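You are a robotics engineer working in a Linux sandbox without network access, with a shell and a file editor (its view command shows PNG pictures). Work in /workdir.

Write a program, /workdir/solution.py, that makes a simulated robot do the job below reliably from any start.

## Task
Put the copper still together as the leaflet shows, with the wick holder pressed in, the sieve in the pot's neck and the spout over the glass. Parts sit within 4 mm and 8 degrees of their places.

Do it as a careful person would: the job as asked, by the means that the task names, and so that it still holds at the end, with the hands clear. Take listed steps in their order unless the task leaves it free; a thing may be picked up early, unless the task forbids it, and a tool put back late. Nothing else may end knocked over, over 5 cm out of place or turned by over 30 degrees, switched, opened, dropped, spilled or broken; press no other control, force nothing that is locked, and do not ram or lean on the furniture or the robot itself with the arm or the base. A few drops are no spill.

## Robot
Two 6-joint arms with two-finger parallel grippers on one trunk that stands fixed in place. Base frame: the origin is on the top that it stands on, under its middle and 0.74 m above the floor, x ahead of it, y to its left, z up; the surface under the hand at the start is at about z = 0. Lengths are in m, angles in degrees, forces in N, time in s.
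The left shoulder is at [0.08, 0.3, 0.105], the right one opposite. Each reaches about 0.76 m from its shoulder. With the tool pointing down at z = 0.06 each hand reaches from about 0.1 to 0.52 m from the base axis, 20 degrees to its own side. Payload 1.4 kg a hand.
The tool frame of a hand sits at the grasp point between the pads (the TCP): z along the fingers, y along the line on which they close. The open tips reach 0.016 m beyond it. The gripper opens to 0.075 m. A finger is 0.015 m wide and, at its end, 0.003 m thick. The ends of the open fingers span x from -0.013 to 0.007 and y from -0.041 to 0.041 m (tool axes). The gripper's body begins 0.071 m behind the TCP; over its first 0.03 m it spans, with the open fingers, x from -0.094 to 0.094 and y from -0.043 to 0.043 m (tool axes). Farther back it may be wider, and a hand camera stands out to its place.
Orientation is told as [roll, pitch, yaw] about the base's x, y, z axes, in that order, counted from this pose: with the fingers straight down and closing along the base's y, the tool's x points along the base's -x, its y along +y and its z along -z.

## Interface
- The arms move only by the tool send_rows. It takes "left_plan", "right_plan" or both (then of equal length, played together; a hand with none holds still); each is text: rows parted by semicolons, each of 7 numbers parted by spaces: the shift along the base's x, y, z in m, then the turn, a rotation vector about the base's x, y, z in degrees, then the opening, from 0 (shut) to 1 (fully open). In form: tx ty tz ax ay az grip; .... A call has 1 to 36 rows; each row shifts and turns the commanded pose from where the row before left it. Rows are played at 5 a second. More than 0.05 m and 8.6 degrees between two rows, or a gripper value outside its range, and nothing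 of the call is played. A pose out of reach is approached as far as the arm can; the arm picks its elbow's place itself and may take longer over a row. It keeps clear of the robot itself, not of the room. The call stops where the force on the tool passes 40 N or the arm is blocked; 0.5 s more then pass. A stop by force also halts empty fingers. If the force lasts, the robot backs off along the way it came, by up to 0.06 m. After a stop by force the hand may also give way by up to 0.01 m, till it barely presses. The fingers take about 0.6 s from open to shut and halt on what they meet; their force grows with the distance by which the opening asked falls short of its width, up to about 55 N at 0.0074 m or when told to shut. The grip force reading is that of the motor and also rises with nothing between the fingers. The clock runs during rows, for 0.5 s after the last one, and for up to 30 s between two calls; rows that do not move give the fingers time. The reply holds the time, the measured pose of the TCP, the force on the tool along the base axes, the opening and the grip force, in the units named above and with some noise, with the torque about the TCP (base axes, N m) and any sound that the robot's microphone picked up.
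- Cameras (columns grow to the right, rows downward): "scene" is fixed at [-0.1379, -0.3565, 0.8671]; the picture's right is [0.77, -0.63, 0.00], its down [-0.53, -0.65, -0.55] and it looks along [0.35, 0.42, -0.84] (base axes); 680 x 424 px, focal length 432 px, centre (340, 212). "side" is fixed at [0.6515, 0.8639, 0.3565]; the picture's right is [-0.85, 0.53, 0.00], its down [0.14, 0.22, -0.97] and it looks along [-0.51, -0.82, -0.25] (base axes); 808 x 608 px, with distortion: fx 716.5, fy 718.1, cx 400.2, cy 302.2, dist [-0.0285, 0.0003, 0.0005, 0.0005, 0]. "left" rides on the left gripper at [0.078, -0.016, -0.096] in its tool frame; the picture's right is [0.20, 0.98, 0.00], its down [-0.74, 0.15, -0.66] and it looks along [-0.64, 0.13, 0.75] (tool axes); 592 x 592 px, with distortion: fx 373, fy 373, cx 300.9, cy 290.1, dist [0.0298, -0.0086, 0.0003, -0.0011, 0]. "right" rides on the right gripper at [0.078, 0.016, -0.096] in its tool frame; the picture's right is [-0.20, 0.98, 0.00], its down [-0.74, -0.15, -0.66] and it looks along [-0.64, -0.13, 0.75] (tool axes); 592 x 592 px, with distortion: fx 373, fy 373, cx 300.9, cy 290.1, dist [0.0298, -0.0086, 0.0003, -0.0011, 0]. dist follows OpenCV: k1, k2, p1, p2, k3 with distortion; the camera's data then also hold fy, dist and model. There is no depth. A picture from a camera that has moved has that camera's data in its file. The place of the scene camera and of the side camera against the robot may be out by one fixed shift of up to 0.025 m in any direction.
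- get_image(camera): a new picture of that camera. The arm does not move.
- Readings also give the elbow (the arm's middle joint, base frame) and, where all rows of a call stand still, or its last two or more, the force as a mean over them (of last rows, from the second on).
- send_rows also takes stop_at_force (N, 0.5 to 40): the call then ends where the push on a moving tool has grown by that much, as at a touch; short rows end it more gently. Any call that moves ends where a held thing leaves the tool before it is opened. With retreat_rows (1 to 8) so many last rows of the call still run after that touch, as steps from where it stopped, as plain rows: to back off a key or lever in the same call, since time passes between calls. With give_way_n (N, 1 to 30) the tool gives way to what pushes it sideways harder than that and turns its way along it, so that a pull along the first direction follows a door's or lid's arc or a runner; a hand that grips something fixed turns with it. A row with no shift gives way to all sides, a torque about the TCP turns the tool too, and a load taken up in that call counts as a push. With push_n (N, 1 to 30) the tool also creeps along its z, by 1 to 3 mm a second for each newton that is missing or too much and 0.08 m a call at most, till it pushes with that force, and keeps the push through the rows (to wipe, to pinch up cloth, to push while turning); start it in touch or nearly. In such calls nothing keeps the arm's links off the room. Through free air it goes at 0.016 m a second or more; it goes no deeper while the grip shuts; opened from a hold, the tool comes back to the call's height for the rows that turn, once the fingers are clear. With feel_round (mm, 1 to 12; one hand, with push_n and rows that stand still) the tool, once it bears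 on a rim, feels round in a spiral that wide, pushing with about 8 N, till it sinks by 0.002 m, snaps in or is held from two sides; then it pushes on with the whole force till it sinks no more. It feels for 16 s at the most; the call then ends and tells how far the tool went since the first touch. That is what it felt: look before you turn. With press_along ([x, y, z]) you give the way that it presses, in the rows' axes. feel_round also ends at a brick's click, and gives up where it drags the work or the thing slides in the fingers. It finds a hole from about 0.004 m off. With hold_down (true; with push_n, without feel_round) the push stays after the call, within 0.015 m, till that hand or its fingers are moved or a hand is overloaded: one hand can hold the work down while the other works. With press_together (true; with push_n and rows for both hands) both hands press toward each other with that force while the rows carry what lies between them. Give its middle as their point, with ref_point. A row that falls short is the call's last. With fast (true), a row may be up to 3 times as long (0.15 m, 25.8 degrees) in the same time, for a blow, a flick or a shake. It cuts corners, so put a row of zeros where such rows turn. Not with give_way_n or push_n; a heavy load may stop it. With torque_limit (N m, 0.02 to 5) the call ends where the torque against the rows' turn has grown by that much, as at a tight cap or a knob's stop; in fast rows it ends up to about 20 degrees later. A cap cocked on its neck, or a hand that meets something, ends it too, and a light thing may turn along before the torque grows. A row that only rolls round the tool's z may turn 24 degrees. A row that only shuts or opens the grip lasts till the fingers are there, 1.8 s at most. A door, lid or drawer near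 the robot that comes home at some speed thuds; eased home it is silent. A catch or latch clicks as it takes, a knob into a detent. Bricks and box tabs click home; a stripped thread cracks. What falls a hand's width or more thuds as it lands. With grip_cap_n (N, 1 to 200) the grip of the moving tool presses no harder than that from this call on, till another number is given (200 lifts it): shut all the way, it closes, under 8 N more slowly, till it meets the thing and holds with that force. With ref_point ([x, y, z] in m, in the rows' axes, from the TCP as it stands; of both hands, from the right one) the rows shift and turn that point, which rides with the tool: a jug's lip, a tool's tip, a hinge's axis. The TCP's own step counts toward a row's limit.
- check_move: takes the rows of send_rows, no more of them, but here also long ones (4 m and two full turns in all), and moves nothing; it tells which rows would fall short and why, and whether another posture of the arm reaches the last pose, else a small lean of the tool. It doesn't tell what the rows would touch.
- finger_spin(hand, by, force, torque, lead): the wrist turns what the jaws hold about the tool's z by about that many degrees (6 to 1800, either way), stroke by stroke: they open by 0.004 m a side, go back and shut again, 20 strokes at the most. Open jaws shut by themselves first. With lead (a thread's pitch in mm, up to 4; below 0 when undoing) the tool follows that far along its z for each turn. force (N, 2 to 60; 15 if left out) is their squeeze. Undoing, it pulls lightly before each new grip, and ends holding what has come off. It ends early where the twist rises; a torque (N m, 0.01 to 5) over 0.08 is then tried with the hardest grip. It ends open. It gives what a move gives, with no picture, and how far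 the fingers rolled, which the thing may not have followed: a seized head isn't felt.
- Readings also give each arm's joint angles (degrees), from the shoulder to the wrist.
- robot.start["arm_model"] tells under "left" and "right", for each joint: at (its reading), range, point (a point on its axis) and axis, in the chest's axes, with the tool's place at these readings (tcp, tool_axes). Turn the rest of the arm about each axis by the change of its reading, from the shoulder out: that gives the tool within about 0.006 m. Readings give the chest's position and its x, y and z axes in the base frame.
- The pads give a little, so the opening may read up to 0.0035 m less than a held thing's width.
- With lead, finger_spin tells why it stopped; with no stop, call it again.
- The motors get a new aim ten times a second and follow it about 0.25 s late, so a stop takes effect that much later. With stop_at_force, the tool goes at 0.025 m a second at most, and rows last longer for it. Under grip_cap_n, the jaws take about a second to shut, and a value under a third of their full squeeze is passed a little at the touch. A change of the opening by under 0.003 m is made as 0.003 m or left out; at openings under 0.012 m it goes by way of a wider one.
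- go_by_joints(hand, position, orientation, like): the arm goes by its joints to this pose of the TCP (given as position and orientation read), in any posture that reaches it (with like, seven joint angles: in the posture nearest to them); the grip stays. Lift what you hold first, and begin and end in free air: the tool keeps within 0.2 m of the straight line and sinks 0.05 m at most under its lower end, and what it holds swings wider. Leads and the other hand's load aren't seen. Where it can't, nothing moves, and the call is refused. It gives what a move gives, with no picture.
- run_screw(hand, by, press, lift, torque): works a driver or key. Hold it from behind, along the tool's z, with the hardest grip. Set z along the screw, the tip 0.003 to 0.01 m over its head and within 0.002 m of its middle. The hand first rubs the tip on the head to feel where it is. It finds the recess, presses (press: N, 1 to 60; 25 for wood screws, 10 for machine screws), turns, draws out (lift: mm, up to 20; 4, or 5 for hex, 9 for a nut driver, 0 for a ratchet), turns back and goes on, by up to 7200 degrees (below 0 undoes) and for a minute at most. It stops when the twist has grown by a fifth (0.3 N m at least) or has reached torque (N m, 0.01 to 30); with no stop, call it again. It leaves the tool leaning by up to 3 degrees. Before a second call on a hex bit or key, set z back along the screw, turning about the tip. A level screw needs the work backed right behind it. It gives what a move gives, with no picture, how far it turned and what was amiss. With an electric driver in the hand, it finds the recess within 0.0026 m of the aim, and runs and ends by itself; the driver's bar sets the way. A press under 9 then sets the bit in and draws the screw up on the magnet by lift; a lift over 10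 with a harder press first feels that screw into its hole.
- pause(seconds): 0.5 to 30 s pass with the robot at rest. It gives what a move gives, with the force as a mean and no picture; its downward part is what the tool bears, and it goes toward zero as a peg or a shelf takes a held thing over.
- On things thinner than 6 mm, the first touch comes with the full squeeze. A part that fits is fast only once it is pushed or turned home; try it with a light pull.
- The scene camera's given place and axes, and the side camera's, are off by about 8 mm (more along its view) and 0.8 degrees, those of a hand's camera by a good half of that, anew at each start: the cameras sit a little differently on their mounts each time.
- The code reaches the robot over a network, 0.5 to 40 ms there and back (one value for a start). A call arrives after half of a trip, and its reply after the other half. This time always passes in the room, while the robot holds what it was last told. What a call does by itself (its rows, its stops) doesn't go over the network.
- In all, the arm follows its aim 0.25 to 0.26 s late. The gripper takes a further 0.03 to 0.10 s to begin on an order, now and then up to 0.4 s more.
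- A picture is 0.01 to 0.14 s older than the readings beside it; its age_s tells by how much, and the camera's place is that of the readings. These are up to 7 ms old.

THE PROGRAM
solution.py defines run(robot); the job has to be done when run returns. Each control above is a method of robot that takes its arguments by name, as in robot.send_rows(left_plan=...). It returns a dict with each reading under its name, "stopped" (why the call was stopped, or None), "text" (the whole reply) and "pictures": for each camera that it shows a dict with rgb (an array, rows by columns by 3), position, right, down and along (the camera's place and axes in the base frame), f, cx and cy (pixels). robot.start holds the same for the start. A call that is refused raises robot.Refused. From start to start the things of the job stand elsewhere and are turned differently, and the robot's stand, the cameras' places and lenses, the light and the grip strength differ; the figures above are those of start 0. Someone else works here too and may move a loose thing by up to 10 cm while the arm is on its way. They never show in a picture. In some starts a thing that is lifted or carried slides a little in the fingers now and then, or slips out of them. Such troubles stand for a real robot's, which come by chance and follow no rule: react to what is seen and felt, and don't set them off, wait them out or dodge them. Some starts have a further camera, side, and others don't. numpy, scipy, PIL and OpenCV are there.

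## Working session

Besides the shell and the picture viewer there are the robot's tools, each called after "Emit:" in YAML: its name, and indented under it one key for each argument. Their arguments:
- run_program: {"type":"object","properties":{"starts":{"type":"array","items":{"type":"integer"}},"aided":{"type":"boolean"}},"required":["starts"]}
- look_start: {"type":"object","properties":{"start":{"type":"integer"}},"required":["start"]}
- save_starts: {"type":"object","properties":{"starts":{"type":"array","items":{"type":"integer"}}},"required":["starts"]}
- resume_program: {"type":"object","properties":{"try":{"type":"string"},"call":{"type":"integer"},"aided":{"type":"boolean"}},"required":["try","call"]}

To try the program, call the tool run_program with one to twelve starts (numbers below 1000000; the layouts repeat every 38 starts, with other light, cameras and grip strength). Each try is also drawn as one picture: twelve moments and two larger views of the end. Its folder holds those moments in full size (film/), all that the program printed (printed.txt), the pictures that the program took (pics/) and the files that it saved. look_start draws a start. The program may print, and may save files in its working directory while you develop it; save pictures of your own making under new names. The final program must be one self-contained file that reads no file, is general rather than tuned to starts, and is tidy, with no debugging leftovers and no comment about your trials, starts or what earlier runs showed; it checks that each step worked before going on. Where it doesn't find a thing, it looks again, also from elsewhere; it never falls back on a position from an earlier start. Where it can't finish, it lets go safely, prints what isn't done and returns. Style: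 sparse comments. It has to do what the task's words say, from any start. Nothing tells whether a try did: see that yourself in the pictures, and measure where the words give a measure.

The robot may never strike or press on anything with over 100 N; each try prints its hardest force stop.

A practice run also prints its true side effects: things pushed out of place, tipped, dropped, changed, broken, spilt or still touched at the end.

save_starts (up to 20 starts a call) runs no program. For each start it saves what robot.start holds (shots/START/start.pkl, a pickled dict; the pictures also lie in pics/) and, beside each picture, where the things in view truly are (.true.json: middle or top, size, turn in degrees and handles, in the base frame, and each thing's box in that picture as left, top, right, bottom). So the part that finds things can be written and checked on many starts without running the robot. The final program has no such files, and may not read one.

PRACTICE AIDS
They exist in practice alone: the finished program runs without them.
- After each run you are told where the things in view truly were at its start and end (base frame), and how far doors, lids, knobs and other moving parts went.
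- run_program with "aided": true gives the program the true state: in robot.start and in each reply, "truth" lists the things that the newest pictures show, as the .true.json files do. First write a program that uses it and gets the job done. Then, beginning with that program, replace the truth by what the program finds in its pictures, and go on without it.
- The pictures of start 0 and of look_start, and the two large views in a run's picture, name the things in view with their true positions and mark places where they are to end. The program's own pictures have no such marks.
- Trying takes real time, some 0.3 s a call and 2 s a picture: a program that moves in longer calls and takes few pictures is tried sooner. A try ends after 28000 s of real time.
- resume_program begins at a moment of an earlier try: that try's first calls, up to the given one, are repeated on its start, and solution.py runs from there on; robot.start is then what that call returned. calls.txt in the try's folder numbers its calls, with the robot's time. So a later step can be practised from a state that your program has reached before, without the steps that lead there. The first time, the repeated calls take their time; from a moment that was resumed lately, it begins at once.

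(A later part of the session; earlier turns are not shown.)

```bash
cd /workdir; cat src/i_job.py
```

```text
from h_plan import *


# ---------------------------------------------------------------- the job

PARKS = DEG * np.array([[turn, -20, 75, 65, 0, 0] for turn in (-70, -35, 0, 35, 70)])
LET_GO = np.r_[[1.5 * MM] * 2, 3 * MM, [2.5 * DEG] * 3]
FEET = {'trivet': LEGS, 'pail': [(0, 0, 0), (25, 0, 0)], 'pipe': [(0, 0, 81), (130, 0, 0)]}
PROBES = MM * np.array([(0, 0, 0), (0, 0, 0), (0, 0, 0), (2, 0, 0), (-2, 0, 0), (0, 2, 0), (0, -2, 0)])
# Grip forces. The thin ends go in and out of their sockets in a light grip, which lets them find their own way.
FIRM, GLASS, LIGHT, THIN_ENDS = 200, 30, 6, ('pipe', 'thermometer')
CELLS = np.mgrid[-0.14:0.67:0.04, -0.82:0.83:0.04, 0.02:0.03].reshape(3, -1).T


def feet(name):
    return np.array(FEET.get(name, [(0, 0, 0)])) * MM


def carrying(name):
    return GLASS if name == 'glass' else FIRM


class Job(Driver):
    def __init__(self, robot):
        super().__init__(robot, World())
        self.done, self.unloaded = [], {}
        self.strikes, self.unfound, self.pressed, self.stow = Counter(), set(), False, False
        self.matches, self.trusted = {}, set()

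    def play(self, arm, postures, gap=None, **options):
        stopped, name = super().play(arm, postures, gap, **options), arm.load
        if name and (arm.gap < 2 * MM or 'left the tool' in str(stopped)):
            self.drop(arm)
            raise Moved(f'the {name} has slipped out of the hand')
        return stopped

    # ------------------------------------------------------------ looking

    def look(self, arm):
        """Takes a picture in, and forgets the things that are not where they were."""
        world = self.world
        shot = self.robot.get_image(camera=arm.hand)['pictures'][arm.hand]
        sure = [name for name in FIXTURES if world.proof.get(name, 0) > 0.75]
        sight = Sight(world, arm, shot, self.done)
        sure += [name for name in self.done if not self.strikes[name]]
        self.matches = sight.absorb([name for name in (SHAPES if arm.hand in self.trusted else FIXTURES) if name not in sure])
        for name, match in self.matches.items():
            if match.score > 0.5 or world.holder(name) or (name in sure and name in FIXTURES):
                self.strikes[name] = 0
            elif match.shown > 0.6 and match.area > (800 if name in self.done else 250):
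                self.strikes[name] += 1 if match.score < 0.15 else 0.01
                if self.strikes[name] >= (3 if name in self.done else 1 + (name in SEATS and self.seated(name, PROUD, 2))):
                    self.forget(name)
        self.done = list(takewhile(lambda name: self.seated(name, slack=2), self.done))

    def score(self, name):
        """How well the thing suited the last picture."""
        return self.matches.get(name, Match()).score

    def forget(self, name):
        self.world.forget(name)
        self.strikes[name] = 0

    def view(self, points, weights, spans, arms=None):
        """Looks at the points with the free arm that can do it best. Returns that arm, or None."""
        world = self.world
        options = [(*choose_view(world, arm, points, weights, spans, self.rng), arm)
                   for arm in arms or world.arms.values() if not arm.load]
        worth, q, arm = max(options, key=lambda option: option[0])
        try:
            if worth > 0:
                self.go(arm, q, FULL)
                self.look(arm)
                return arm
        except Trouble as trouble:
            print(trouble)
        return None

    def shown(self, arm, points, spans):
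        camera = arm.tool() @ arm.lens()
        return quality(camera, points, spans) * unhidden(self.world, arm, camera[:3, 3], points)

    def inspect(self, name, span=0.2, about=None):
        """Looks at the thing, or at what lies close about these points of it. Returns the arm that did, or None."""
        points = SHAPES[name].balls[:, :3]
        points = points[::7] if about is None else points[cKDTree(about).query(points)[0] < 0.02]
        points, ones = apply(self.world.where(name), points), np.ones(len(points))
        for stretch in (1, 1.3, 1.8):
            if arm := self.view(points, ones, ones * stretch * max(span, 1.8 * SHAPES[name].radius)):
                return arm
        return None

    def find(self, needed, doubted):
        """Looks over the table, and closely at whatever hints at a thing, till all are known and the doubted ones clearly."""
        world, spans, unseen = self.world, np.array([[0.36], [0.2]]) + 0 * CELLS[:, 0], np.ones((2, len(CELLS)))

        def around(point, width):
            return np.exp(-(norm((CELLS - point)[:, :2]) / width) ** 2)

        for count in range(90):
            for name in PARTS[len(self.done):][:count in (8, 30)]:
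                if name in world.last_seen and name not in world.poses and 'board' in world.poses:
                    self.try_seat(name)
            missing = [name for name in SHAPES if name not in world.poses]
            if count == 50:
                self.unfound.update(missing)
            missing = [name for name in missing if name in needed or name not in self.unfound]
            hints = sum(around(world.centre(name), 0.03) for name in doubted if world.proof.get(name, 1) < 0.55) * unseen[1]
            if not missing and (hints.max() < 0.1 or count > 50):
                return
            hints += sum(around(world.clues[name], 0.03) for name in missing if name in world.clues) * unseen[1]
            likely = sum(0.03 + around(world.last_seen[name], 0.15) if name in world.last_seen else 1 for name in missing)
            weights = unseen * [[1], [0.04]] * likely * world.on_table(CELLS) + [[0], [25]] * hints
            weights *= world.gaps(CELLS, 0, PARTS, table=False) > -5 * MM
            some = weights > 1e-4 * weights.max()
            arm = self.view(CELLS[some.nonzero()[1]], weights[some], spans[some]) if some.any() else None
            if arm:
                unseen *= 1 - 0.85 * self.shown(arm, CELLS + 0.015 * UP, spans)
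            unseen *= np.where(weights == weights.max(), 0.8, 1)
        raise Lost(f'cannot find the {" and the ".join(missing)}')

    def try_seat(self, name):
        """Looks whether a part that was lost is in its seat after all."""
        world, last_seen = self.world, self.world.last_seen[name]
        world.put(name, seat(world, name), 3 * LET_GO)
        if not (self.inspect(name) and self.score(name) > 0.5) and name in world.poses:
            self.forget(name)
        world.last_seen[name] = last_seen

    def seek_spout(self):
        """Looks at the pail from all sides. A spout that stays hidden is taken to be where no picture reached."""
        world = self.world
        turned = world.where('pail') @ spin(2, np.arange(0, 360, 15) * DEG)
        points = apply(turned, SHAPES['pail'].solids[1].path[1:2])[:, 0]
        unseen, spans = 0.01 + (world.gaps(points, 0, ['pail']) > 0), np.full(len(points), 0.24)
        for _ in range(4):
            if arm := self.view(points, unseen ** 3, spans):
                unseen *= 1 - 0.9 * self.shown(arm, points, spans)
            if world.spout_seen or 'pail' not in world.poses:
                return
        way = apply(inv(world.where('pail')), unseen ** 3 @ points / (unseen ** 3).sum())
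        world.poses['pail'] = world.poses['pail'] @ spin(2, np.arctan2(way[1], way[0]))

    def watch(self, arm, doubt=0.25):
        """Looks at how the load lies in the hand. Returns whether that could be told."""
        for scale in (1, 8):
            self.world.shake(arm.load, wobble(self.world.poses[arm.load], arm.tool(), scale * doubt))
            self.look(arm)
            if self.score(arm.load) > 0.55:
                break
        return self.score(arm.load) > 0.45

    def calibrate(self, arm):
        """Looks at the board till it is clear how the hand truly points."""
        world, good = self.world, 0
        for _ in range(12):
            points = CELLS[norm(CELLS - [0.33, 0, 0]) < 0.25]
            if 'board' in world.poses:
                points = apply(world.poses['board'], SHAPES['board'].balls[:, :3])
            weights = self.rng.random(len(points)) ** 4
            if self.view(points, weights, np.full(len(points), 0.4 - 0.08 * good), [arm]):
                match = self.matches.get('board', Match())
                good += match.score > 0.75 and match.area > 10000
            if good == 2:
                break
        self.trusted.add(arm.hand)

    # ------------------------------------------------------------ single moves

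    def make_way(self, arm, postures):
        """Parks the other arm clear of these postures."""
        other = self.world.other(arm)
        points, radii = arm.balls(postures, FULL)
        spots, sizes = other.balls(PARKS, FULL)
        worth = np.minimum([separation(points, radii, spot, sizes).min() for spot in spots], 0.12)
        worth += 3 * self.world.clearance(other, PARKS, FULL, alone=True) - 0.03 * travel(PARKS, other.q)
        if travel(PARKS[worth.argmax()], other.q) > 0.02:
            self.go(other, PARKS[worth.argmax()])

    def withdraw(self, arm, gap):
        self.grip(arm, gap)
        self.reach(arm, arm.tool() @ shift(-BACK * UP), 0.25, grip_cap_n=FIRM)

    def pick(self, name, move):
        """Takes the part up, or from the other hand, unless it turns out to lie elsewhere."""
        world, arm, giver = self.world, move.arm, self.world.holder(name)
        planned = move.leave @ world.poses[name] if giver else world.poses[name]
        grip, socketed = inv(planned) @ move.take, name in THIN_ENDS and self.seated(name, slack=5)

        def target(back):
            T = world.where(name)
            T = turned_like(name, T, planned) @ grip
            if apart(move.take, T) > 7 * MM:
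                raise Moved(f'the {name} lies elsewhere')
            return T @ shift(-back * UP)

        q = arm.solve(move.take @ shift(-np.array([0.12, 0.095, 0.07, BACK])[:, None] * UP))
        if giver:
            self.make_way(giver, giver.solve(move.leave[None]))
            self.go(giver, giver.solve(move.leave))
            self.settle(giver, move.leave, [PADS], 2 * MM)
            self.watch(giver)
        else:
            self.make_way(arm, q)
        for outlook in q[:3][(room(q[:3]) > 2 * DEG) & (world.clearance(arm, q[:3], FULL) > 0.015)][:1]:
            self.go(arm, outlook, FULL)
            self.look(arm)
        self.go(arm, arm.solve(target(BACK)), move.gap)
        self.look(arm)
        way = arm.solve(np.array([target(0), target(BACK / 2)]))
        if world.clearance(arm, way, move.gap, [name], alone=True, tips=2.5).min() < -4 * MM:
            raise Trouble(f'something is in the way of the {name}')
        self.settle(arm, target(BACK - 5 * MM), np.zeros((1, 3)), 1.5 * MM)
        try:
            self.reach(arm, target(6 * MM), 0.2)
            self.look(arm)
            self.settle(arm, target(0), [move.depth * UP], 0.9 * MM)
            self.grip(arm, 0, grip_cap_n=LIGHT if socketed else carrying(name))
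            if arm.gap < 2 * MM or abs(arm.gap + MM - move.width) > (8 if name == 'wick' else 5) * MM:
                world.loosen(name, 3 * LET_GO)
                world.proof[name] = 0
                raise Trouble(f'the fingers missed the {name}')
        except Trouble:
            self.withdraw(arm, move.gap)
            raise
        if giver:
            self.load(arm, self.unload(giver))
            self.withdraw(giver, opening(giver.gap + MM, TIGHT))
            self.watch(arm, 1)
        else:
            taken, world.rested[name] = arm.tool(), world.poses[name]
            self.load(arm, name)
            self.reach(arm, shift(LIFT * UP) @ taken, 0.15)
            if socketed:
                self.grip(arm, 0, grip_cap_n=FIRM)
            if not self.watch(arm):
                self.reach(arm, taken, 0.1, free=False)
                self.release(arm, move.gap)
                raise Trouble(f'the {name} is not held well')

    def load(self, arm, name):
        T = inv(arm.tool()) @ self.world.where(name)
        self.world.put(name, T, np.repeat([0.5 * MM, 0.3 * DEG], 3), 1)
        self.world.shake(name, about_pads(T, np.diag([0, 1.5 * MM, 0]), 1.5 * DEG * np.eye(3)))
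        arm.load, self.unloaded[arm.hand] = name, self.friction[arm.hand].terms[:, 0].copy()
        self.friction[arm.hand].reload()

    def unload(self, arm):
        world, name = self.world, arm.load
        T, arm.load, self.stow = world.where(name), None, False
        world.put(name, T, LET_GO, 0.6)
        world.last_seen[name] = world.centre(name)
        self.friction[arm.hand].reload(self.unloaded[arm.hand])
        return name

    def release(self, arm, gap):
        self.unload(arm)
        self.withdraw(arm, gap)
        self.look(arm)

    def drop(self, arm):
        """The load is gone: into its seat if it was just above it, or else who knows where."""
        world, name = self.world, self.unload(arm)
        above = earlier(name) == self.done and norm((world.where(name) - seat(world, name))[:2, 3]) < 0.015
        self.forget(name)
        if above:
            self.reach(arm, arm.tool() @ shift(-BACK * UP), 0.25, grip_cap_n=FIRM)
            self.try_seat(name)

    def lay(self, name, move):
        """Puts the part down on the table."""
        world, arm = self.world, move.arm

        def target(height):
            return shift((height - lowest(name, move.leave @ world.poses[name])) * UP) @ move.leave

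        self.make_way(arm, arm.solve(target(LIFT)[None]))
        self.go(arm, arm.solve(target(LIFT)))
        planned = world.poses[name]
        self.watch(arm)
        if apart(planned, world.poses[name]) > 8 * MM:
            raise Moved(f'the {name} has slid in the fingers')
        self.reach(arm, target(4 * MM), 0.2)
        self.sink(arm, target(-MM), lambda: lowest(name, world.where(name)))
        self.release(arm, move.gap)

    def insert(self, name, move):
        """Lets the part down into its seat."""
        world, arm, depth = self.world, move.arm, SEATS[name][2] * MM

        def target(height, aside=np.zeros(3)):
            T = turned_like(name, seat(world, name), move.leave @ world.poses[name])
            return shift(height * UP + aside) @ T @ inv(world.poses[name])

        def hover(height, aside=np.zeros(3)):
            self.settle(arm, target(height, aside), apply(world.poses[name], feet(name)), 0.65 * MM)

        def height():
            return (apply(world.where(name), feet(name)) - apply(seat(world, name), feet(name)))[:, 2].max()

        def watch(doubt=0.25):
            self.stow = not self.watch(arm, doubt)
            if self.stow:
                raise Trouble(f'cannot tell how the {name} lies in the hand')
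            if apart(move.leave, target(0)) > 12 * MM:
                raise Moved(f'the {name} has slid in the fingers')

        self.make_way(arm, arm.solve(target(headroom(name))[None]))
        self.go(arm, arm.solve(target(headroom(name) + 0.015)))
        clear, spotter = arm.tool(), None
        watch()
        try:
            if headroom(name) > depth:
                hover(headroom(name) + 4 * MM)
                watch()
            for count, aside in enumerate(PROBES):
                self.reach(arm, target(depth + 4 * MM), 0.15)
                if name in THIN_ENDS and not count:
                    self.grip(arm, 0, grip_cap_n=LIGHT)
                watch()
                if spotter:
                    self.look(spotter)
                elif count or name == 'pipe':
                    spotter = self.inspect(name, about=feet(name))
                hover(depth + 1.5 * MM, aside)
                self.sink(arm, target(max(depth - 7 * MM, -2 * MM), aside), lambda: height() - max(depth - 7 * MM, 0))
                world.loosen(arm.hand, ARM_DOUBT[18:])
                watch(0.5)
                if spotter:
                    self.look(spotter)
                if height() < max(depth - 4 * MM, 0.55 * depth):
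                    break
            else:
                self.stow = True
                raise Trouble(f'the {name} does not go in')
        except Trouble:
            if arm.load:
                self.reach(arm, shift((clear - arm.tool())[2, 3] * UP) @ arm.tool(), 0.15, free=False)
                self.grip(arm, 0, grip_cap_n=carrying(name))
            raise
        if height() > MM:
            self.sink(arm, shift(-(height() + 2 * MM) * UP) @ arm.tool(), lambda: height() + 0.5 * MM)
        self.release(arm, move.gap)

    def press(self, name):
        """Pushes the part home with a fingertip on either side of its middle."""
        world = self.world
        arm, frame = plan_press(world, name)

        def target(height):
            if not self.seated(name, PROUD, 2):
                raise Trouble(f'the {name} is not in its seat')
            return shift(apply(world.where(name), [0, 0, COLLAR]) + height * UP) @ frame

        self.make_way(arm, arm.solve(target(BACK)[None]))
        self.go(arm, arm.solve(target(BACK)), STRADDLE)
        self.look(arm)
        self.reach(arm, target(0.012), 0.2)
        self.look(arm)
        self.settle(arm, target(2 * MM), [0.015 * UP], 0.8 * MM)
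        above, idle, force, push = arm.tool(), self.force(arm), np.zeros(3), PUSH
        for _ in range(12):
            step = np.clip((force - push * UP) / 1500, -0.012, 0.012) - 0.001 * UP
            self.play(arm, arm.solve(shift(np.linspace(0, step, 4)[[1, 2, 3, 3]]) @ arm.tool(self.aimed(arm))))
            force = self.force(arm) - idle
            if 'snap' in self.reply['text']:
                push = min(push, max(force[2] + 8, 20))
            if force[2] > push - 2:
                self.pressed = True
                break
        self.reach(arm, above, 0.1, free=False)
        self.reach(arm, shift(BACK * UP) @ above, 0.2)
        world.loosen(name, LET_GO)
        self.look(arm)
        self.pressed = self.pressed and self.seated(name)

    # ------------------------------------------------------------ the steps in their order

    def seated(self, name, proud=0.0, slack=1.0):
        world = self.world
        if not {name, 'board', SEATS[name][0], *(['coil'] if name == 'pipe' else [])} <= set(world.poses) or world.holder(name):
            return False
        if name == 'pail' and not world.spout_seen:
            return False
        T = turned_like(name, seat(world, name), world.where(name))
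        marks = [CUP] if name == 'coil' else feet(name) if name in FEET else [SHAPES[name].centre]
        miss = apply(world.where(name), marks) - apply(T, marks)
        miss[:, 2] -= np.clip(miss[:, 2], 0, proud)
        play = MM * np.r_[[np.clip(SEATS[name][2] / 2, 3, 6)] * 2, 3]
        return norm(miss / play).max() < slack and norm(offset(T, world.where(name))[3:]) < 6 * DEG * slack + 10 * proud

    def accept(self, name):
        T = turned_like(name, seat(self.world, name), self.world.where(name))
        self.world.assume(name, T, [0.5 * MM, 0.5 * MM, 0.3 * MM, *[0.012 if name == 'coil' else 0.005] * 2, 1])
        self.done.append(name)

    def advance(self, name):
        """Takes one step for the sake of this part."""
        world, proud = self.world, PROUD if name == 'wick' and not self.pressed else 0
        self.find([name, *FIXTURES], [name] if name not in world.poses or not self.seated(name, proud, 5) else [])
        if not set(earlier(name)) <= set(self.done):
            return
        if name == 'pail' and name in world.poses and not world.spout_seen and not world.holder(name):
            self.seek_spout()
        for span in (0.18, 0.24):
            if self.seated(name, proud, 5) and not (self.seated(name, proud) and self.score(name) > 0.45):
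                world.loosen(name, LET_GO)
                self.inspect(name, span)
        if self.seated(name, proud) and proud:
            self.press(name)
        elif self.seated(name, slack=1.3):
            self.accept(name)
        elif name in world.poses and set(earlier(name)) <= set(self.done):
            self.shift(next_move(world, name, self.stow or (name == 'pail' and not world.spout_seen), self.rng))

    def shift(self, move):
        """Makes the move. Where it fails, the hand is to come another way next time."""
        step, tool = (self.lay if move.lay_by else self.insert, move.leave) if move.arm.load else (self.pick, move.take)
        try:
            step(move.name, move)
        except Trouble as trouble:
            if step == self.pick or not isinstance(trouble, Moved):
                self.world.shunned[move.arm.hand].append(tool)
            raise

    def review(self):
        """Looks the finished still over; a part that is out of its seat has to be done again."""
        for name in ('pipe', 'dome', 'pail', 'trivet'):
            if name in self.done:
                self.inspect(name, 0.3)

    def survey(self):
        for arm in self.world.arms.values():
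            if not self.world.poses:
                self.glide(arm, [DEG * np.array([0, 15, 70, 70, 0, 0]), REST])
        for arm in self.world.arms.values():
            self.calibrate(arm)
        self.find(FIXTURES, PARTS)

    def assemble(self):
        effort = Counter()
        while todo := [name for name in PARTS if name not in self.done]:
            effort[todo[0]] += 1
            if effort[todo[0]] > 45:
                raise Lost(f'gave up on the {todo[0]}')
            try:
                if len(self.trusted) < 2:
                    self.survey()
                self.advance(todo[0])
                if len(self.done) == len(PARTS):
                    self.review()
            except Trouble as trouble:
                print(trouble)
                effort[todo[0]] += 2

    def work(self):
        try:
            self.assemble()
        except (Trouble, Lost) as trouble:
            print(trouble)
        for arm in list(self.world.arms.values()) * 3:
            try:
                if arm.load:
                    self.shift(next_move(self.world, arm.load, True, self.rng))
                self.make_way(self.world.other(arm), self.world.other(arm).q[None])
            except Trouble as trouble:
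                print(trouble)
        todo = [name for name in PARTS if name not in self.done]
        print(f'not in place: {", ".join(todo)}' if todo else 'the still is put together')


def run(robot):
    Job(robot).work()
```

```bash
cd /workdir; cat src/g_sight.py
```

```text
from f_net import *


# ---------------------------------------------------------------- fitting the models to a picture

ROWS = 448
NUMBER = {name: k for k, name in enumerate(SHAPES)}
OWNED = (OWNER[:, None] == np.arange(len(SHAPES))).astype(np.float32)
TURNS = {'board': 36, 'trivet': 24, 'pail': 18, 'pipe': 24}
TILTS = {'burner': (0, 90, 137, 180), 'wick': (90, 0, 62, 137), 'trivet': (0, 68, 180), 'pot': (0, 80, 118, 180),
         'sieve': (0, 113), 'column': (0, 90, 180), 'dome': (0, 70, 108), 'glass': (0, 90, 180), 'pail': (0, 90, 180),
         'coil': (90,), 'pipe': (0, 94), 'thermometer': (0, 57, 90, 180)}
ROLLS = {'trivet': (-30,), 'pail': (60, 120, 180, 240, 300), 'pipe': (87.3, -87.3)}
SPOUT, STAND = LABELS.index('pail spout'), [LABELS.index('board rim'), LABELS.index('board stand')]
STANDING = np.array([0.02, 0.02, 0.1 * MM, 0.002, 0.002, 0.2])
LYING = np.array([0.02, 0.02, 2 * MM, 0.2, 0.2, 0.2])
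ANYHOW = np.array([0.02, 0.02, 0.02, 0.3, 0.3, 0.3])
Outline = namedtuple('Outline', 'body points along channels')
Match = namedtuple('Match', 'score worst area shown spout', defaults=(0, 0, 0, 0, 0))
Find = namedtuple('Find', 'match pose doubt')
Probes = namedtuple('Probes', 'chance rays shares openness depth')


def sample(im, p, *channel):
    """Bilinear values of a picture at the points p (column, row)."""
    x, y = np.clip(p[..., 0], 0, im.shape[1] - 1.001), np.clip(p[..., 1], 0, im.shape[0] - 1.001)
    i, j = y.astype(int), x.astype(int)
    u, v = x - j, y - i
    return ((im[(i, j, *channel)] * (1 - u) + im[(i, j + 1, *channel)] * u) * (1 - v)
            + (im[(i + 1, j, *channel)] * (1 - u) + im[(i + 1, j + 1, *channel)] * u) * v)


def edgels(rgb):
    """Sub-pixel edge points: place, normal and contrast."""
    im = cv2.GaussianBlur(np.sqrt(rgb.astype(np.float32) / 255), (0, 0), 0.9)
    im = im @ np.array([[0.4, 1.3, 0.6], [0.5, -1.3, 0.6], [0.2, 0, -1.2]], np.float32)
    gx, gy = cv2.Scharr(im, -1, 1, 0, scale=1 / 32), cv2.Scharr(im, -1, 0, 1, scale=1 / 32)
    xx, yy, xy = ((a * b) @ np.ones(3, np.float32) for a, b in ((gx, gx), (gy, gy), (gx, gy)))
    size = np.sqrt((xx + yy + np.hypot(xx - yy, 2 * xy)) / 2)
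    size[:4], size[-4:], size[:, :4], size[:, -4:] = 0, 0, 0, 0
    floor = max(0.005, 2.2 * float(np.median(size[::3, ::3])))
    y, x = np.nonzero(size > floor)
    angle = np.arctan2(2 * xy[y, x], xx[y, x] - yy[y, x]) / 2
    n, p, mid = np.c_[np.cos(angle), np.sin(angle)], np.c_[x, y].astype(np.float32), size[y, x]
    step = n / abs(n).max(1, keepdims=True)
    a, b = sample(size, p - step), sample(size, p + step)
    ok = (mid > a) & (mid >= b) & (np.minimum(a, b) > 0)
    a, b, mid = np.log(a[ok]), np.log(b[ok]), np.log(mid[ok])
    return p[ok] + step[ok] * (0.5 * (a - b) / (a + b - 2 * mid - 1e-9))[:, None], n[ok], np.exp(mid) / floor


def doubled(n):
    return np.c_[n[:, 0] ** 2 - n[:, 1] ** 2, 2 * n[:, 0] * n[:, 1]]


def twists(frames):
    """Motions (shift at the origin, turn) per unit of each error, from frames at no error and at 1e-6 of each."""
    step = offset(frames[:1], frames[1:]) / 1e-6
    return np.c_[step[:, :3] + np.cross(frames[0, :3, 3], step[:, 3:]), step[:, 3:]].T


def attitudes(name, tilts):
    return [spin(1, angle * DEG) @ spin(2, roll * DEG) for angle in tilts
            for roll in (ROLLS.get(name, (0,)) if angle % 180 else (0,))]


def stencils(pixels):
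    """For each set of pixels, the cells that it fills in a coarse grid laid over it."""
    low, high = pixels.min(1, keepdims=True), pixels.max(1, keepdims=True)
    cells = ((pixels - (low + high) / 2) / (high - low).max(2, keepdims=True) * 11.9 + 6).astype(int) @ [12, 1]
    filled = np.zeros((len(pixels), 144), bool)
    filled[np.arange(len(pixels))[:, None], cells] = True
    return filled


def bulk(name):
    """The middle and the radius of what the thing is recognised by."""
    return (np.array([0.13, 0, 0.055]), 0.05) if name == 'board' else (SHAPES[name].centre, SHAPES[name].radius)


def lowest(name, T):
    skin = SHAPES[name].skin
    return (T[..., 2, :3] @ skin[:, :3].T - skin[:, 3]).min(-1) + T[..., 2, 3]


class Sight:
    """A picture from a hand camera, and the means to bring the world into line with it."""

    def __init__(self, world, arm, shot, seated=()):
        self.world, self.arm, self.seated, self.rng = world, arm, seated, np.random.default_rng(0)
        self.focal, self.middle = shot['f'], np.array([shot['cx'], shot['cy']])
        K = np.array([[shot['f'], 0, shot['cx']], [0, shot.get('fy', shot['f']), shot['cy']], [0, 0, 1]])
        ideal = np.array([[shot['f'], 0, shot['cx']], [0, shot['f'], shot['cy']], [0, 0, 1]])
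        self.size = np.array([shot['rgb'].shape[1], ROWS])
        maps = cv2.initUndistortRectifyMap(K, np.array(shot.get('dist', [0.0] * 5)), None, ideal, self.size, cv2.CV_32F)
        self.rgb = cv2.remap(shot['rgb'], *maps, cv2.INTER_LINEAR, borderMode=cv2.BORDER_REPLICATE)
        self.aim()
        chance = self.weigh(segment(self.rgb, layers()))
        self.labels = chance.argmax(-1)
        self.chance = np.dstack([chance, chance @ OWNED, 0 * chance[..., 0]])
        self.edges = edgels(self.rgb)

    def weigh(self, chance):
        """A well known part hardly shows up elsewhere: what is taken for it there is rather the part that is expected."""
        world = self.world
        odds, expected = np.ones((len(SHAPES) + 1, *chance.shape[:2]), np.float32), np.zeros((len(SHAPES) + 1, *chance.shape[:2]), np.float32)
        for name in PARTS:
            if world.proof.get(name, 0) > 0.55 and not world.holder(name):
                odds[NUMBER[name]] = 0.01 if name in self.seated else 0.15
            if name in world.poses and self.in_view(name):
                pixels = self.project(apply(world.where(name), SHAPES[name].balls[:, :3]))
                hull, doubt = cv2.convexHull((pixels / 2).astype(np.int32)), self.doubt(name)
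                for mask, margin in ((odds, min(20 + 3 * doubt, 200)), (expected, min(8 + 2 * doubt, 30))):
                    cv2.fillConvexPoly(mask[NUMBER[name]], hull, 1)
                    cv2.polylines(mask[NUMBER[name]], [hull], True, 1, int(margin))
        kept, heirs = chance * odds.transpose(1, 2, 0)[..., OWNER], np.sqrt(chance) * expected.transpose(1, 2, 0)[..., OWNER]
        chance = kept + heirs * (1 - kept.sum(-1, keepdims=True)) / (heirs.sum(-1, keepdims=True) + 1e-12)
        return np.maximum(chance, 0) / chance.sum(-1, keepdims=True)

    def aim(self):
        self.tool = self.arm.tool()
        self.camera = self.tool @ self.arm.lens()
        self.eye = self.camera[:3, 3]

    def rays(self, pixels):
        return unit(np.c_[(pixels - self.middle) / self.focal, np.ones(len(pixels))]) @ self.camera[:3, :3].T

    def project(self, points):
        v = (points - self.eye) @ self.camera[:3, :3]
        return v[..., :2] / np.maximum(v[..., 2:], 0.01) * self.focal + self.middle

    def inside(self, pixels):
        return ((pixels > 4) & (pixels < self.size - 5)).all(1)

    def frame(self, body):
        return self.world.where(body) if body in SHAPES else fingers(self.tool, self.arm.gap)[body]

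    def outlines(self, bodies):
        """The visible edge points of things (by name) and fingers (0, 1), and the net's channels on either side."""
        parts = []
        for k, body in enumerate(bodies):
            T = self.frame(body)
            eye = apply(inv(T), self.eye)
            for solid in SHAPES.get(body, FINGER).solids[:None if body in SHAPES else 2]:
                spacing = max(norm(solid.centre - eye) - 0.7 * solid.radius, 0.08) * 3 / self.focal
                points, along, out = solid.edges(eye, spacing)
                parts.append(np.c_[apply(T, points), along @ T[:3, :3].T, out @ T[:3, :3].T, np.full(len(points), k)])
        if not parts:
            return []
        parts = np.concatenate(parts)
        parts = parts[self.inside(self.project(parts[:, :3])) & (parts[:, 2] > -MM)]
        to = parts[:, :3] + 0.06 * MM * parts[:, 6:9] - self.eye
        parts = parts[(self.world.cast(self.eye, unit(to))[0] > norm(to) - 0.2 * MM)
                      & ~self.world.behind_robot(self.arm, self.eye, unit(to), norm(to))]
        pixels, normals = self.place(parts[:, :3], parts[:, 3:6])
        sides = self.world.cast(self.eye, self.rays(np.r_[pixels - 1.2 * normals, pixels + 1.2 * normals]))[1].reshape(2, -1).T
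        found = []
        for k, body in enumerate(bodies):
            mine, back = parts[:, 9] == k, inv(self.frame(body))
            if body in SHAPES:
                own, whole = OWNER[sides[mine]] == NUMBER[body], len(LABELS) + NUMBER[body]
            else:
                own, whole = sides[mine] == 1, 1
            channels = np.where(own.all(1, keepdims=True), sides[mine], np.where(own, whole, -1))
            if mine.sum() > 5:
                found.append(Outline(body, apply(back, parts[mine, :3]), parts[mine, 3:6] @ back[:3, :3].T, channels))
        return found

    def place(self, points, along):
        pixels = self.project(points)
        return pixels, unit(self.project(points + 1e-5 * along) - pixels)[:, ::-1] * [-1, 1]

    def to_labels(self, pixels, normals, channels, reach):
        """How far along each normal the net's labels change as the model's do, and how clearly."""
        steps = np.arange(-8, 9) * reach / 6
        p = (pixels[:, None] + steps[:, None] * normals[:, None] - 0.5) / 2
        f = sample(self.chance, p, channels[:, :1]) - sample(self.chance, p, channels[:, 1:])
        fall, at = np.maximum(f[:, :-1] - f[:, 1:], 0), (steps[1:] + steps[:-1]) / 2
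        smooth = fall[:, :-2] + 1.5 * fall[:, 1:-1] + fall[:, 2:]
        peak = 1 + (smooth * np.exp(-(at[1:-1] / reach) ** 2)).argmax(1)
        fall *= abs(np.arange(16) - peak[:, None]) <= max(1, 16 / reach)
        height = fall.sum(1)
        return fall @ at / (height + 1e-9), np.minimum(height, 1) ** 2

    def to_edges(self, pixels, normals, sigma):
        """The same for the edges in the picture, each of which goes to its nearest model point."""
        p, n, contrast = self.edges
        scale = 2 * (sigma + 1)
        far, to = cKDTree(np.c_[pixels, scale * doubled(normals)]).query(
            np.c_[p, scale * doubled(n)], distance_upper_bound=2.5 * sigma + 2)
        ok = np.isfinite(far)
        to = to[ok]
        miss = dot(p[ok] - pixels[to], normals[to])
        weight = np.minimum(contrast[ok] / 4, 1) * np.exp(-0.5 * (miss / sigma) ** 2 - (1 - dot(n[ok], normals[to]) ** 2) / 0.05)
        total = np.bincount(to, weight, len(pixels))
        return np.bincount(to, weight * miss, len(pixels)) / (total + 1e-9), np.minimum(total / 3, 1)

    def motions(self, bodies):
        """For each body, how it moves against the camera with each number of the world's state."""
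        world, found, tools = self.world, {}, {}
        for arm in {self.arm, *filter(None, map(world.holder, bodies))}:
            errors = arm.error + 1e-6 * np.eye(25, 24, -1)
            frames, tools[arm] = arm.tool(error=errors), np.zeros((6, len(world.cov)))
            tools[arm][:, world.slots[arm.hand]] = twists(frames)
            if arm is self.arm:
                camera = np.zeros((6, len(world.cov)))
                camera[:, world.slots[arm.hand]] = twists(frames @ arm.lens(errors))
        for body in bodies:
            arm = world.holder(body) if body in SHAPES else self.arm
            found[body] = (tools[arm] if arm else 0) - camera
            if body in SHAPES:
                frames = nudge(world.poses[body], 1e-6 * np.eye(7, 6, -1))
                found[body][:, world.slots[body]] = twists(arm.tool() @ frames if arm else frames)
        return found

    def rates(self, points, normals):
        """How far each point's image moves along its normal with each component of a motion."""
        v = (points - self.eye) @ self.camera[:3, :3]
        g = self.focal / v[:, 2:] * np.c_[normals, -dot(normals, v[:, :2]) / v[:, 2]] @ self.camera[:3, :3].T
        return np.c_[g, np.cross(points, g)]

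    def doubt(self, name):
        """The standard deviation of the thing's place in the picture, in pixels."""
        rows = self.rates(np.tile(self.world.centre(name), (2, 1)), np.eye(2)) @ self.motions([name])[name]
        return np.sqrt(np.trace(rows @ self.world.cov @ rows.T))

    def misfit(self, middle):
        """The covariance of the false motion that faults of a model make up, chiefly along the line of sight."""
        shifts = np.c_[np.r_[0.15 * MM * np.eye(3), [0.015 * (middle - self.eye)]], np.zeros((4, 3))]
        modes = np.r_[shifts, 0.1 * DEG * np.c_[np.cross(middle, np.eye(3)), np.eye(3)]]
        return modes.T @ modes

    def fit(self, bodies, rounds, cov, before=None):
        """Moves the world's state to suit the picture. A round is a reach for the labels and a sigma for the edges."""
        world = self.world
        before, x = before or (world.state(), np.zeros(len(cov)))
        motions, H = self.motions(bodies), 0 * cov
        for reach, sigma in rounds:
            outlines = self.outlines(bodies)
            for _ in range(3 if outlines else 0):
                frames = [self.frame(o.body) for o in outlines]
                points = np.concatenate([apply(T, o.points) for T, o in zip(frames, outlines)])
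                pixels, normals = self.place(points, np.concatenate([o.along @ T[:3, :3].T for T, o in zip(frames, outlines)]))
                channels = np.concatenate([o.channels for o in outlines])
                weight, pull = np.zeros((2, len(points)))
                some = channels[:, 0] != channels[:, 1]
                miss, clear = self.to_labels(pixels[some], normals[some], channels[some], reach)
                weight[some] = clear / (1 + (miss / (0.6 * reach - 1.3)) ** 2) ** 2 * min(0.1, 0.5 / reach)
                pull[some] = weight[some] * miss
                if sigma:
                    miss, clear = self.to_edges(pixels, normals, sigma)
                    weight, pull = weight + 0.18 * clear / sigma ** 2, pull + 0.18 * clear / sigma ** 2 * miss
                near = 1 / (1 + (0.2 * MM * self.focal / norm(points - self.eye)) ** 2)
                rates, H, g, first = self.rates(points, normals), 0 * cov, 0 * x, 0
                for o in outlines:
                    rows = slice(first, first := first + len(o.points))
                    share = {0: 0.3, 1: 0.3, 'leaflet': 0.3, 'board': 2}.get(o.body, 1) / (1 + len(o.points) / 300) * near[rows]
                    h = rates[rows].T * share * weight[rows] @ rates[rows]
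                    cap = motions[o.body].T @ np.linalg.inv(np.eye(6) + h @ self.misfit(points[rows].mean(0)) * (sigma > 0))
                    H, g = H + cap @ h @ motions[o.body], g + cap @ (share * pull[rows] @ rates[rows])
                x = np.linalg.solve(np.eye(len(x)) + cov @ H, cov @ (g + H @ x))
                world.restore(before, x)
                self.aim()
        return (before, x), H

    # ------------------------------------------------------------ how well a pose suits the picture
< truncated lines 267-303 >
... balls))
        return pixels.min(0), pixels.max(0), self.inside(pixels).mean()

    def check(self, name):
        T = self.world.where(name)
        low, high, inside = self.extent(name, T)
        if (high < 0).any() or (low > self.size).any() or (apply(T, SHAPES[name].centre) - self.eye) @ self.camera[:3, 2] < 0.02:
            return Match(worst=1)
        match = self.match(name, T, self.probes(name, low, high))[0]
        return match._replace(shown=match.shown * inside)

    def level(self, rays, height):
        return self.eye + rays * np.minimum((height - self.eye[2]) / np.minimum(rays[..., 2:], -1e-3), 2)

    def blob(self, name):
        """The pixels of the largest patch that the net takes for the thing, or for the board's stand."""
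        mask = (self.chance[..., STAND if name == 'board' else [len(LABELS) + NUMBER[name]]].sum(-1) > 0.5).astype(np.uint8)
        if name not in self.world.last_seen:
            spots = self.level(self.rays(2.0 * np.c_[columns, rows]), bulk(name)[0][2])
            mask[rows, columns] = self.world.on_table(spots, 0.3 if name in FIXTURES else 0.1)
        if mask.sum() < 14:
            return None
        patches = cv2.connectedComponents(cv2.dilate(mask, np.ones((3 + int(mask.sum() ** 0.5 / 2),) * 2, np.uint8)))[1] * mask
        pixels = 2 * np.argwhere(patches == 1 + np.bincount(patches.ravel())[1:].argmax())[:, ::-1] + 0.5
        return pixels if len(pixels) >= 14 else None

    def resting(self, name, tilts):
        """The attitudes with these tilts, at all headings."""
        if name == 'leaflet':
            yield from spin(2, heading(self.world.where('board')) + np.array([-0.15, 0, 0.15]))
        for R in attitudes(name, tilts) if name != 'leaflet' else ():
            count = TURNS.get(name, 1) if abs(R[2, 2]) > 0.999 else 16
            yield from spin(2, np.arange(count) * 2 * np.pi / count / (3 if name == 'trivet' and count > 16 else 1)) @ R

    def leaning(self, name, pixels):
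        """Attitudes of any kind, each unlike the others, whose silhouettes are most like the patch."""
        shape, turns = SHAPES[name], pose(Rotation.random(2500 if name in ROLLS else 500, self.rng).as_matrix())
        points = apply(turns, self.rng.permutation(shape.skin[:, :3])[:500] - shape.centre)
        points += self.level(self.rays(pixels.mean(0)[None])[0], shape.radius / 2)
        drawn, seen = stencils(self.project(points)), stencils(pixels[None])
        turns = turns[np.argsort(-(drawn & seen).sum(1) / (drawn | seen).sum(1))]
        for _ in range(45):
            yield (best := turns[0])
            turns = turns[dot(turns, best).sum(1) < 3.88] if name in ROLLS else turns[turns[..., 2] @ best[:, 2] < 0.96]

    def guesses(self, name, turns, floor, pixels, probes):
        """Poses under the patch, best first: at rest on a floor of that height, or else as far off as its size tells."""
        sight, found = self.rays(pixels.mean(0)[None])[0], []
        area = probes.shares @ probes.chance[:, len(LABELS) + NUMBER[name]]
        for T in turns:
            T = shift(UP * ((floor or 0) - lowest(name, T))) @ T
            centre = apply(T, bulk(name)[0])
            T = shift((self.level(sight, centre[2]) - centre) * [1, 1, 0]) @ T
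            for _ in range({'board': 0, 'leaflet': 5}.get(name, 2)):
                match, (drawn, seen) = self.match(name, T, probes)
                if match.area > 0 and floor is None:
                    T = shift(norm(apply(T, bulk(name)[0]) - self.eye) * (seen * np.sqrt(match.area / area) - drawn)) @ T
                elif match.area > 0:
                    T = shift((self.level(seen, centre[2]) - self.level(drawn, centre[2])) * [1, 1, 0]) @ T
            found.append((self.match(name, T, probes)[0].score, T))
        found = [T for _, T in sorted(found, key=lambda pair: -pair[0]) if norm(T[:3, 3] - self.eye) < 0.8]
        if name == 'coil':
            return [T @ spin(2, turn) for T in found[:2] for turn in np.arange(3) * 2 * np.pi / 3]
        return found[:3]

    def polish(self, name, T, doubt, probes, modes=None):
        """Fits the thing alone, from T on. It may move by its doubt, or else in the given ways."""
        world, before, cov = self.world, self.world.state(), 0 * self.world.cov
        world.poses[name], cov[world.block(name)] = T, np.diag(doubt ** 2) if modes is None else modes.T @ modes
        low, high, _ = self.extent(name, world.where(name))
        self.fit([name], [(np.clip((high - low).max() / 6, 6, 30), 0), (6, 0)], cov)
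        found = Find(self.match(name, world.where(name), probes)[0], world.poses[name], doubt)
        world.restore(before)
        return found

    def locate(self, name, pixels):
        """The pose that suits the patch best. Unlikely ones have to suit it clearly better."""
        window = (0 * self.size, self.size) if name in FIXTURES else (pixels.min(0), pixels.max(0))
        probes, best, tilts = self.probes(name, *window), Find(Match(), None, None), TILTS.get(name, (0,))
        if name == 'pipe':
            ways = [((0,), 10.5 * MM, 0), (tilts[1:], 0, 0.03)]
        else:
            ways = [(tilts, 0, 0)] if name in ('wick', 'thermometer') else [(tilts[:1], 0, 0), (tilts[1:], 0, 0.03)]
        ways = [(self.resting(name, some), *more) for some, *more in ways]
        if name in self.world.last_seen and name in PARTS:
            ways.append((self.leaning(name, pixels), None, 0.04))
        for some, floor, margin in ways:
            if best.match.score > 0.88 - margin:
                break
            found = [self.polish(name, T, ANYHOW if floor is None else rest_doubt(name, T), probes)
                     for T in self.guesses(name, some, floor, pixels, probes)]
            for find in sorted(found, key=lambda find: -find.match.score):
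                if find.match.score > best.match.score + margin and lowest(name, find.pose) > -8 * MM:
                    best = find
                    break
        if name in ('trivet', 'pail') and best.match.score and best.match.worst < 0.5:
            T = max(best.pose @ spin(2, np.arange(0, 120 if name == 'trivet' else 360, 7.5) * DEG),
                    key=lambda T: self.match(name, T, probes)[0].score)
            best = max(best, self.polish(name, T, best.doubt, probes), key=lambda find: find.match.score)
        return best

    def regain(self, name, old):
        """Seeks the load anew between the fingers, in which it may have swung or slid. Returns a better pose, or None."""
        world, down, starts = self.world, -self.tool[2, :3] * [1, 0, 1], [self.world.poses[name]]
        probes = self.probes(name, *(self.extent(name, world.where(name))[:2] if old.score > 0.5 else (0 * self.size, self.size)))
        if old.score <= 0.5:
            starts = [shift(slid * down + PADS) @ spin(1, swung * DEG) @ shift(-PADS) @ starts[0]
                      for swung in range(-90, 91, 15) for slid in (0, 8 * MM, 16 * MM)]
            starts.sort(key=lambda T: -self.match(name, self.tool @ T, probes)[0].score)
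        best = max((self.polish(name, T, None, probes, wobble(T, self.tool, 2 if old.score > 0.5 else 5)) for T in starts[:4]),
                   key=lambda find: find.match.score)
        now = self.match(name, world.where(name), probes)[0].score
        return best.pose if best.match.score > max(now + 0.02 + 0.1 * (1 - now), 0.55) else None

    # ------------------------------------------------------------ taking the picture in

    def in_view(self, name):
        T, shape = self.world.where(name), SHAPES[name]
        v = apply(inv(self.camera) @ T, shape.centre)
        return norm(v) - shape.radius < 0.65 and v[2] > 0.8 * abs(v[:2]).max() - 1.5 * shape.radius

    def rough(self, names, before):
        """Brings the middles of the things onto those of their patches."""
        world, (state, x) = self.world, before
        doubts = {name: self.doubt(name) for name in names}
        names = [name for name in names if doubts[name] > 3 and name != 'leaflet']
        for _ in range(2 if names else 0):
            motions, H, g = self.motions(names), 0 * world.cov, 0 * x
            for name in names:
                T, gate = world.where(name), min(3 * doubts[name], 70)
                low, high, shown = self.extent(name, T)
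                if shown < 0.5:
                    continue
                probes = self.probes(name, low - gate, high + gate)
                match, middles = self.match(name, T, probes)
                drawn, seen = self.project(self.eye + np.array(middles))
                area = probes.shares @ probes.chance[:, len(LABELS) + NUMBER[name]]
                if match.area > 60 and 0.45 < area / match.area < 2.2 and norm(seen - drawn) < gate + 8:
                    rows = self.rates(np.tile(world.centre(name), (2, 1)), np.eye(2)) @ motions[name]
                    weight = 1 / (2 + np.sqrt(area) * (0.05 + 0.3 * abs(np.log(area / match.area)))) ** 2
                    H, g = H + weight * rows.T @ rows, g + weight * (seen - drawn) @ rows
            x = np.linalg.solve(np.eye(len(x)) + world.cov @ H, world.cov @ (g + H @ x))
            world.restore(state, x)
            self.aim()
        return (state, x), max([doubts[name] for name in names], default=0)

    def knocked(self, name, old):
        """A pose near the known one that suits the picture far better, or None."""
        if old.score > 0.5 or old.area < 800 or old.shown < 0.6:
            return None
        T = self.world.where(name)
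        found = self.polish(name, T, ANYHOW, self.probes(name, *self.extent(name, T)[:2]))
        return found if found.match.score > max(0.68, old.score + 0.25) else None

    def to_spout(self, old):
        """The pail turned so that its spout lies where the net sees one, or None."""
        turned = self.world.where('pail') @ spin(2, np.arange(0, 360, 5) * DEG)
        pixels = self.project(apply(turned[::6], SHAPES['pail'].balls[:, :3])).reshape(-1, 2)
        probes = self.probes('pail', pixels.min(0), pixels.max(0))
        match, T = max(((self.match('pail', T, probes)[0], T) for T in turned), key=lambda pair: pair[0].spout)
        return Find(match, T, rest_doubt('pail', T)) if match.spout > 25 + 3 * old.spout else None

    def better(self, name, old):
        """A pose that suits the picture clearly better than the known one, or None."""
        if name in self.seated:
            return self.knocked(name, old)
        if name == 'pail' and old.score > 0.6 and (found := self.to_spout(old)):
            return found
        world, pixels, (centre, radius) = self.world, self.blob(name), bulk(name)
        if pixels is None or (old.score > 0.2 and len(pixels) < 70) or (name == 'leaflet' and 'board' not in world.poses):
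            return None
        spot = self.level(self.rays(pixels.mean(0)[None])[0], centre[2])
        if 0.25 < np.sqrt(4 * len(pixels)) * norm(spot - self.eye) / self.focal / radius < 2.4:
            world.clues[name] = spot
        elif name not in world.last_seen or len(pixels) < 70:
            return None
        if name in PARTS and not self.inside(np.r_[pixels - 1, pixels + 1]).all() and old.score > 0.2:
            return None
        match, T, _ = found = self.locate(name, pixels)
        if match.score < max(0.6, old.score + 0.06) or match.shown < 0.35 or not self.framed(name, T):
            return None
        if name in world.poses and proof(match) < world.proof[name]:
            if proof(match) < 0.5 or (old.shown < 0.5 and norm(apply(T, SHAPES[name].centre) - world.centre(name)) > 0.14):
                return None
        return found

    def framed(self, name, T):
        """Whether the picture holds enough of the thing to tell its pose."""
        if name == 'leaflet':
            corners = SHAPES[name].solids[0].corners
            corners = apply(T, corners[corners[:, 2] == 0] + 0.02 * UP)
            return (self.inside(self.project(corners)) & unhidden(self.world, self.arm, self.eye, corners, [name])).any()
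        return self.extent(name, T)[2] > 0.7

    def absorb(self, search=SHAPES):
        """Updates the world from the picture, seeking these things anew if need be. Returns how each thing matches."""
        world = self.world
        world.loosen(self.arm.hand, ARM_DOUBT * np.repeat([0.01, 0.25], [18, 6]))
        names = [name for name in world.poses if self.in_view(name)]
        hand, before = [] if self.arm.load else [0, 1], (world.state(), np.zeros(len(world.cov)))
        if world.cov.diagonal()[world.slots[self.arm.hand][6]] > (2 * MM) ** 2:
            before, _ = self.fit(hand, [(40, 0), (20, 0), (8, 0)], world.cov, before)
        before, doubt = self.rough(names, before)
        before, _ = self.fit(names + hand, [(30, 0), (16, 0), (7, 0)][-1 - (doubt > 5) - (doubt > 15):], world.cov, before)
        matches, rounds = {name: self.check(name) for name in names}, [(6, 2), (4, 1.2)]
        for name in search:
            old, slot = matches.get(name, Match()), world.slots[name]
            if name == self.arm.load and old.score < 0.9 and (T := self.regain(name, old)) is not None:
                before[1][slot] = step = offset(before[0][1][name], T)
                world.shake(name, np.r_[[2 * step], wobble(T, self.tool, apart(T, before[0][1][name]) / (5 * MM))])
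                world.poses[name] = T
            elif not world.holder(name) and (old.score < 0.75 or old.worst < 0.35) and (found := self.better(name, old)):
                world.put(name, found.pose, found.doubt * [10, 10, 1, 1, 1, 1])
                world.spout_seen &= name != 'pail'
                before[0][1][name], before[1][slot], rounds = found.pose, 0, [(14, 0), (7, 0), *rounds[-2:]]
                if name == 'board':
                    before, _ = self.fit([name, *hand], [(40, 0), (25, 0)], world.cov, before)
            else:
                continue
            matches[name] = self.check(name)
        names = [name for name, match in matches.items() if match.score > 0.45]
        _, H = self.fit(names + hand, rounds, world.cov, before)
        cov = np.linalg.solve(np.eye(len(H)) + world.cov @ H, world.cov)
        world.cov = (cov + cov.T) / 2
        for name in names:
            matches[name] = self.check(name)
            world.proof[name] = max(world.proof[name], proof(matches[name]))
            world.spout_seen |= matches[name].spout > 25
            world.loosen(name, [0.08 * MM, 0.08 * MM, 0, 0, 0, 0.0003])
        return matches


def proof(match):
    return match.score * min(1, np.sqrt(match.area / 600), match.shown / 0.7)


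def rest_doubt(name, T):
    if name == 'leaflet':
        return np.array([0.03, 0.03, 2 * MM, 0.01, 0.01, 0.2])
    if name == 'pipe' and T[2, 2] > 0.9:
        return np.array([0.02, 0.02, 0.5 * MM, 0.015, 0.015, 0.2])
    return STANDING if abs(T[2, 2]) > 0.999 else LYING
```

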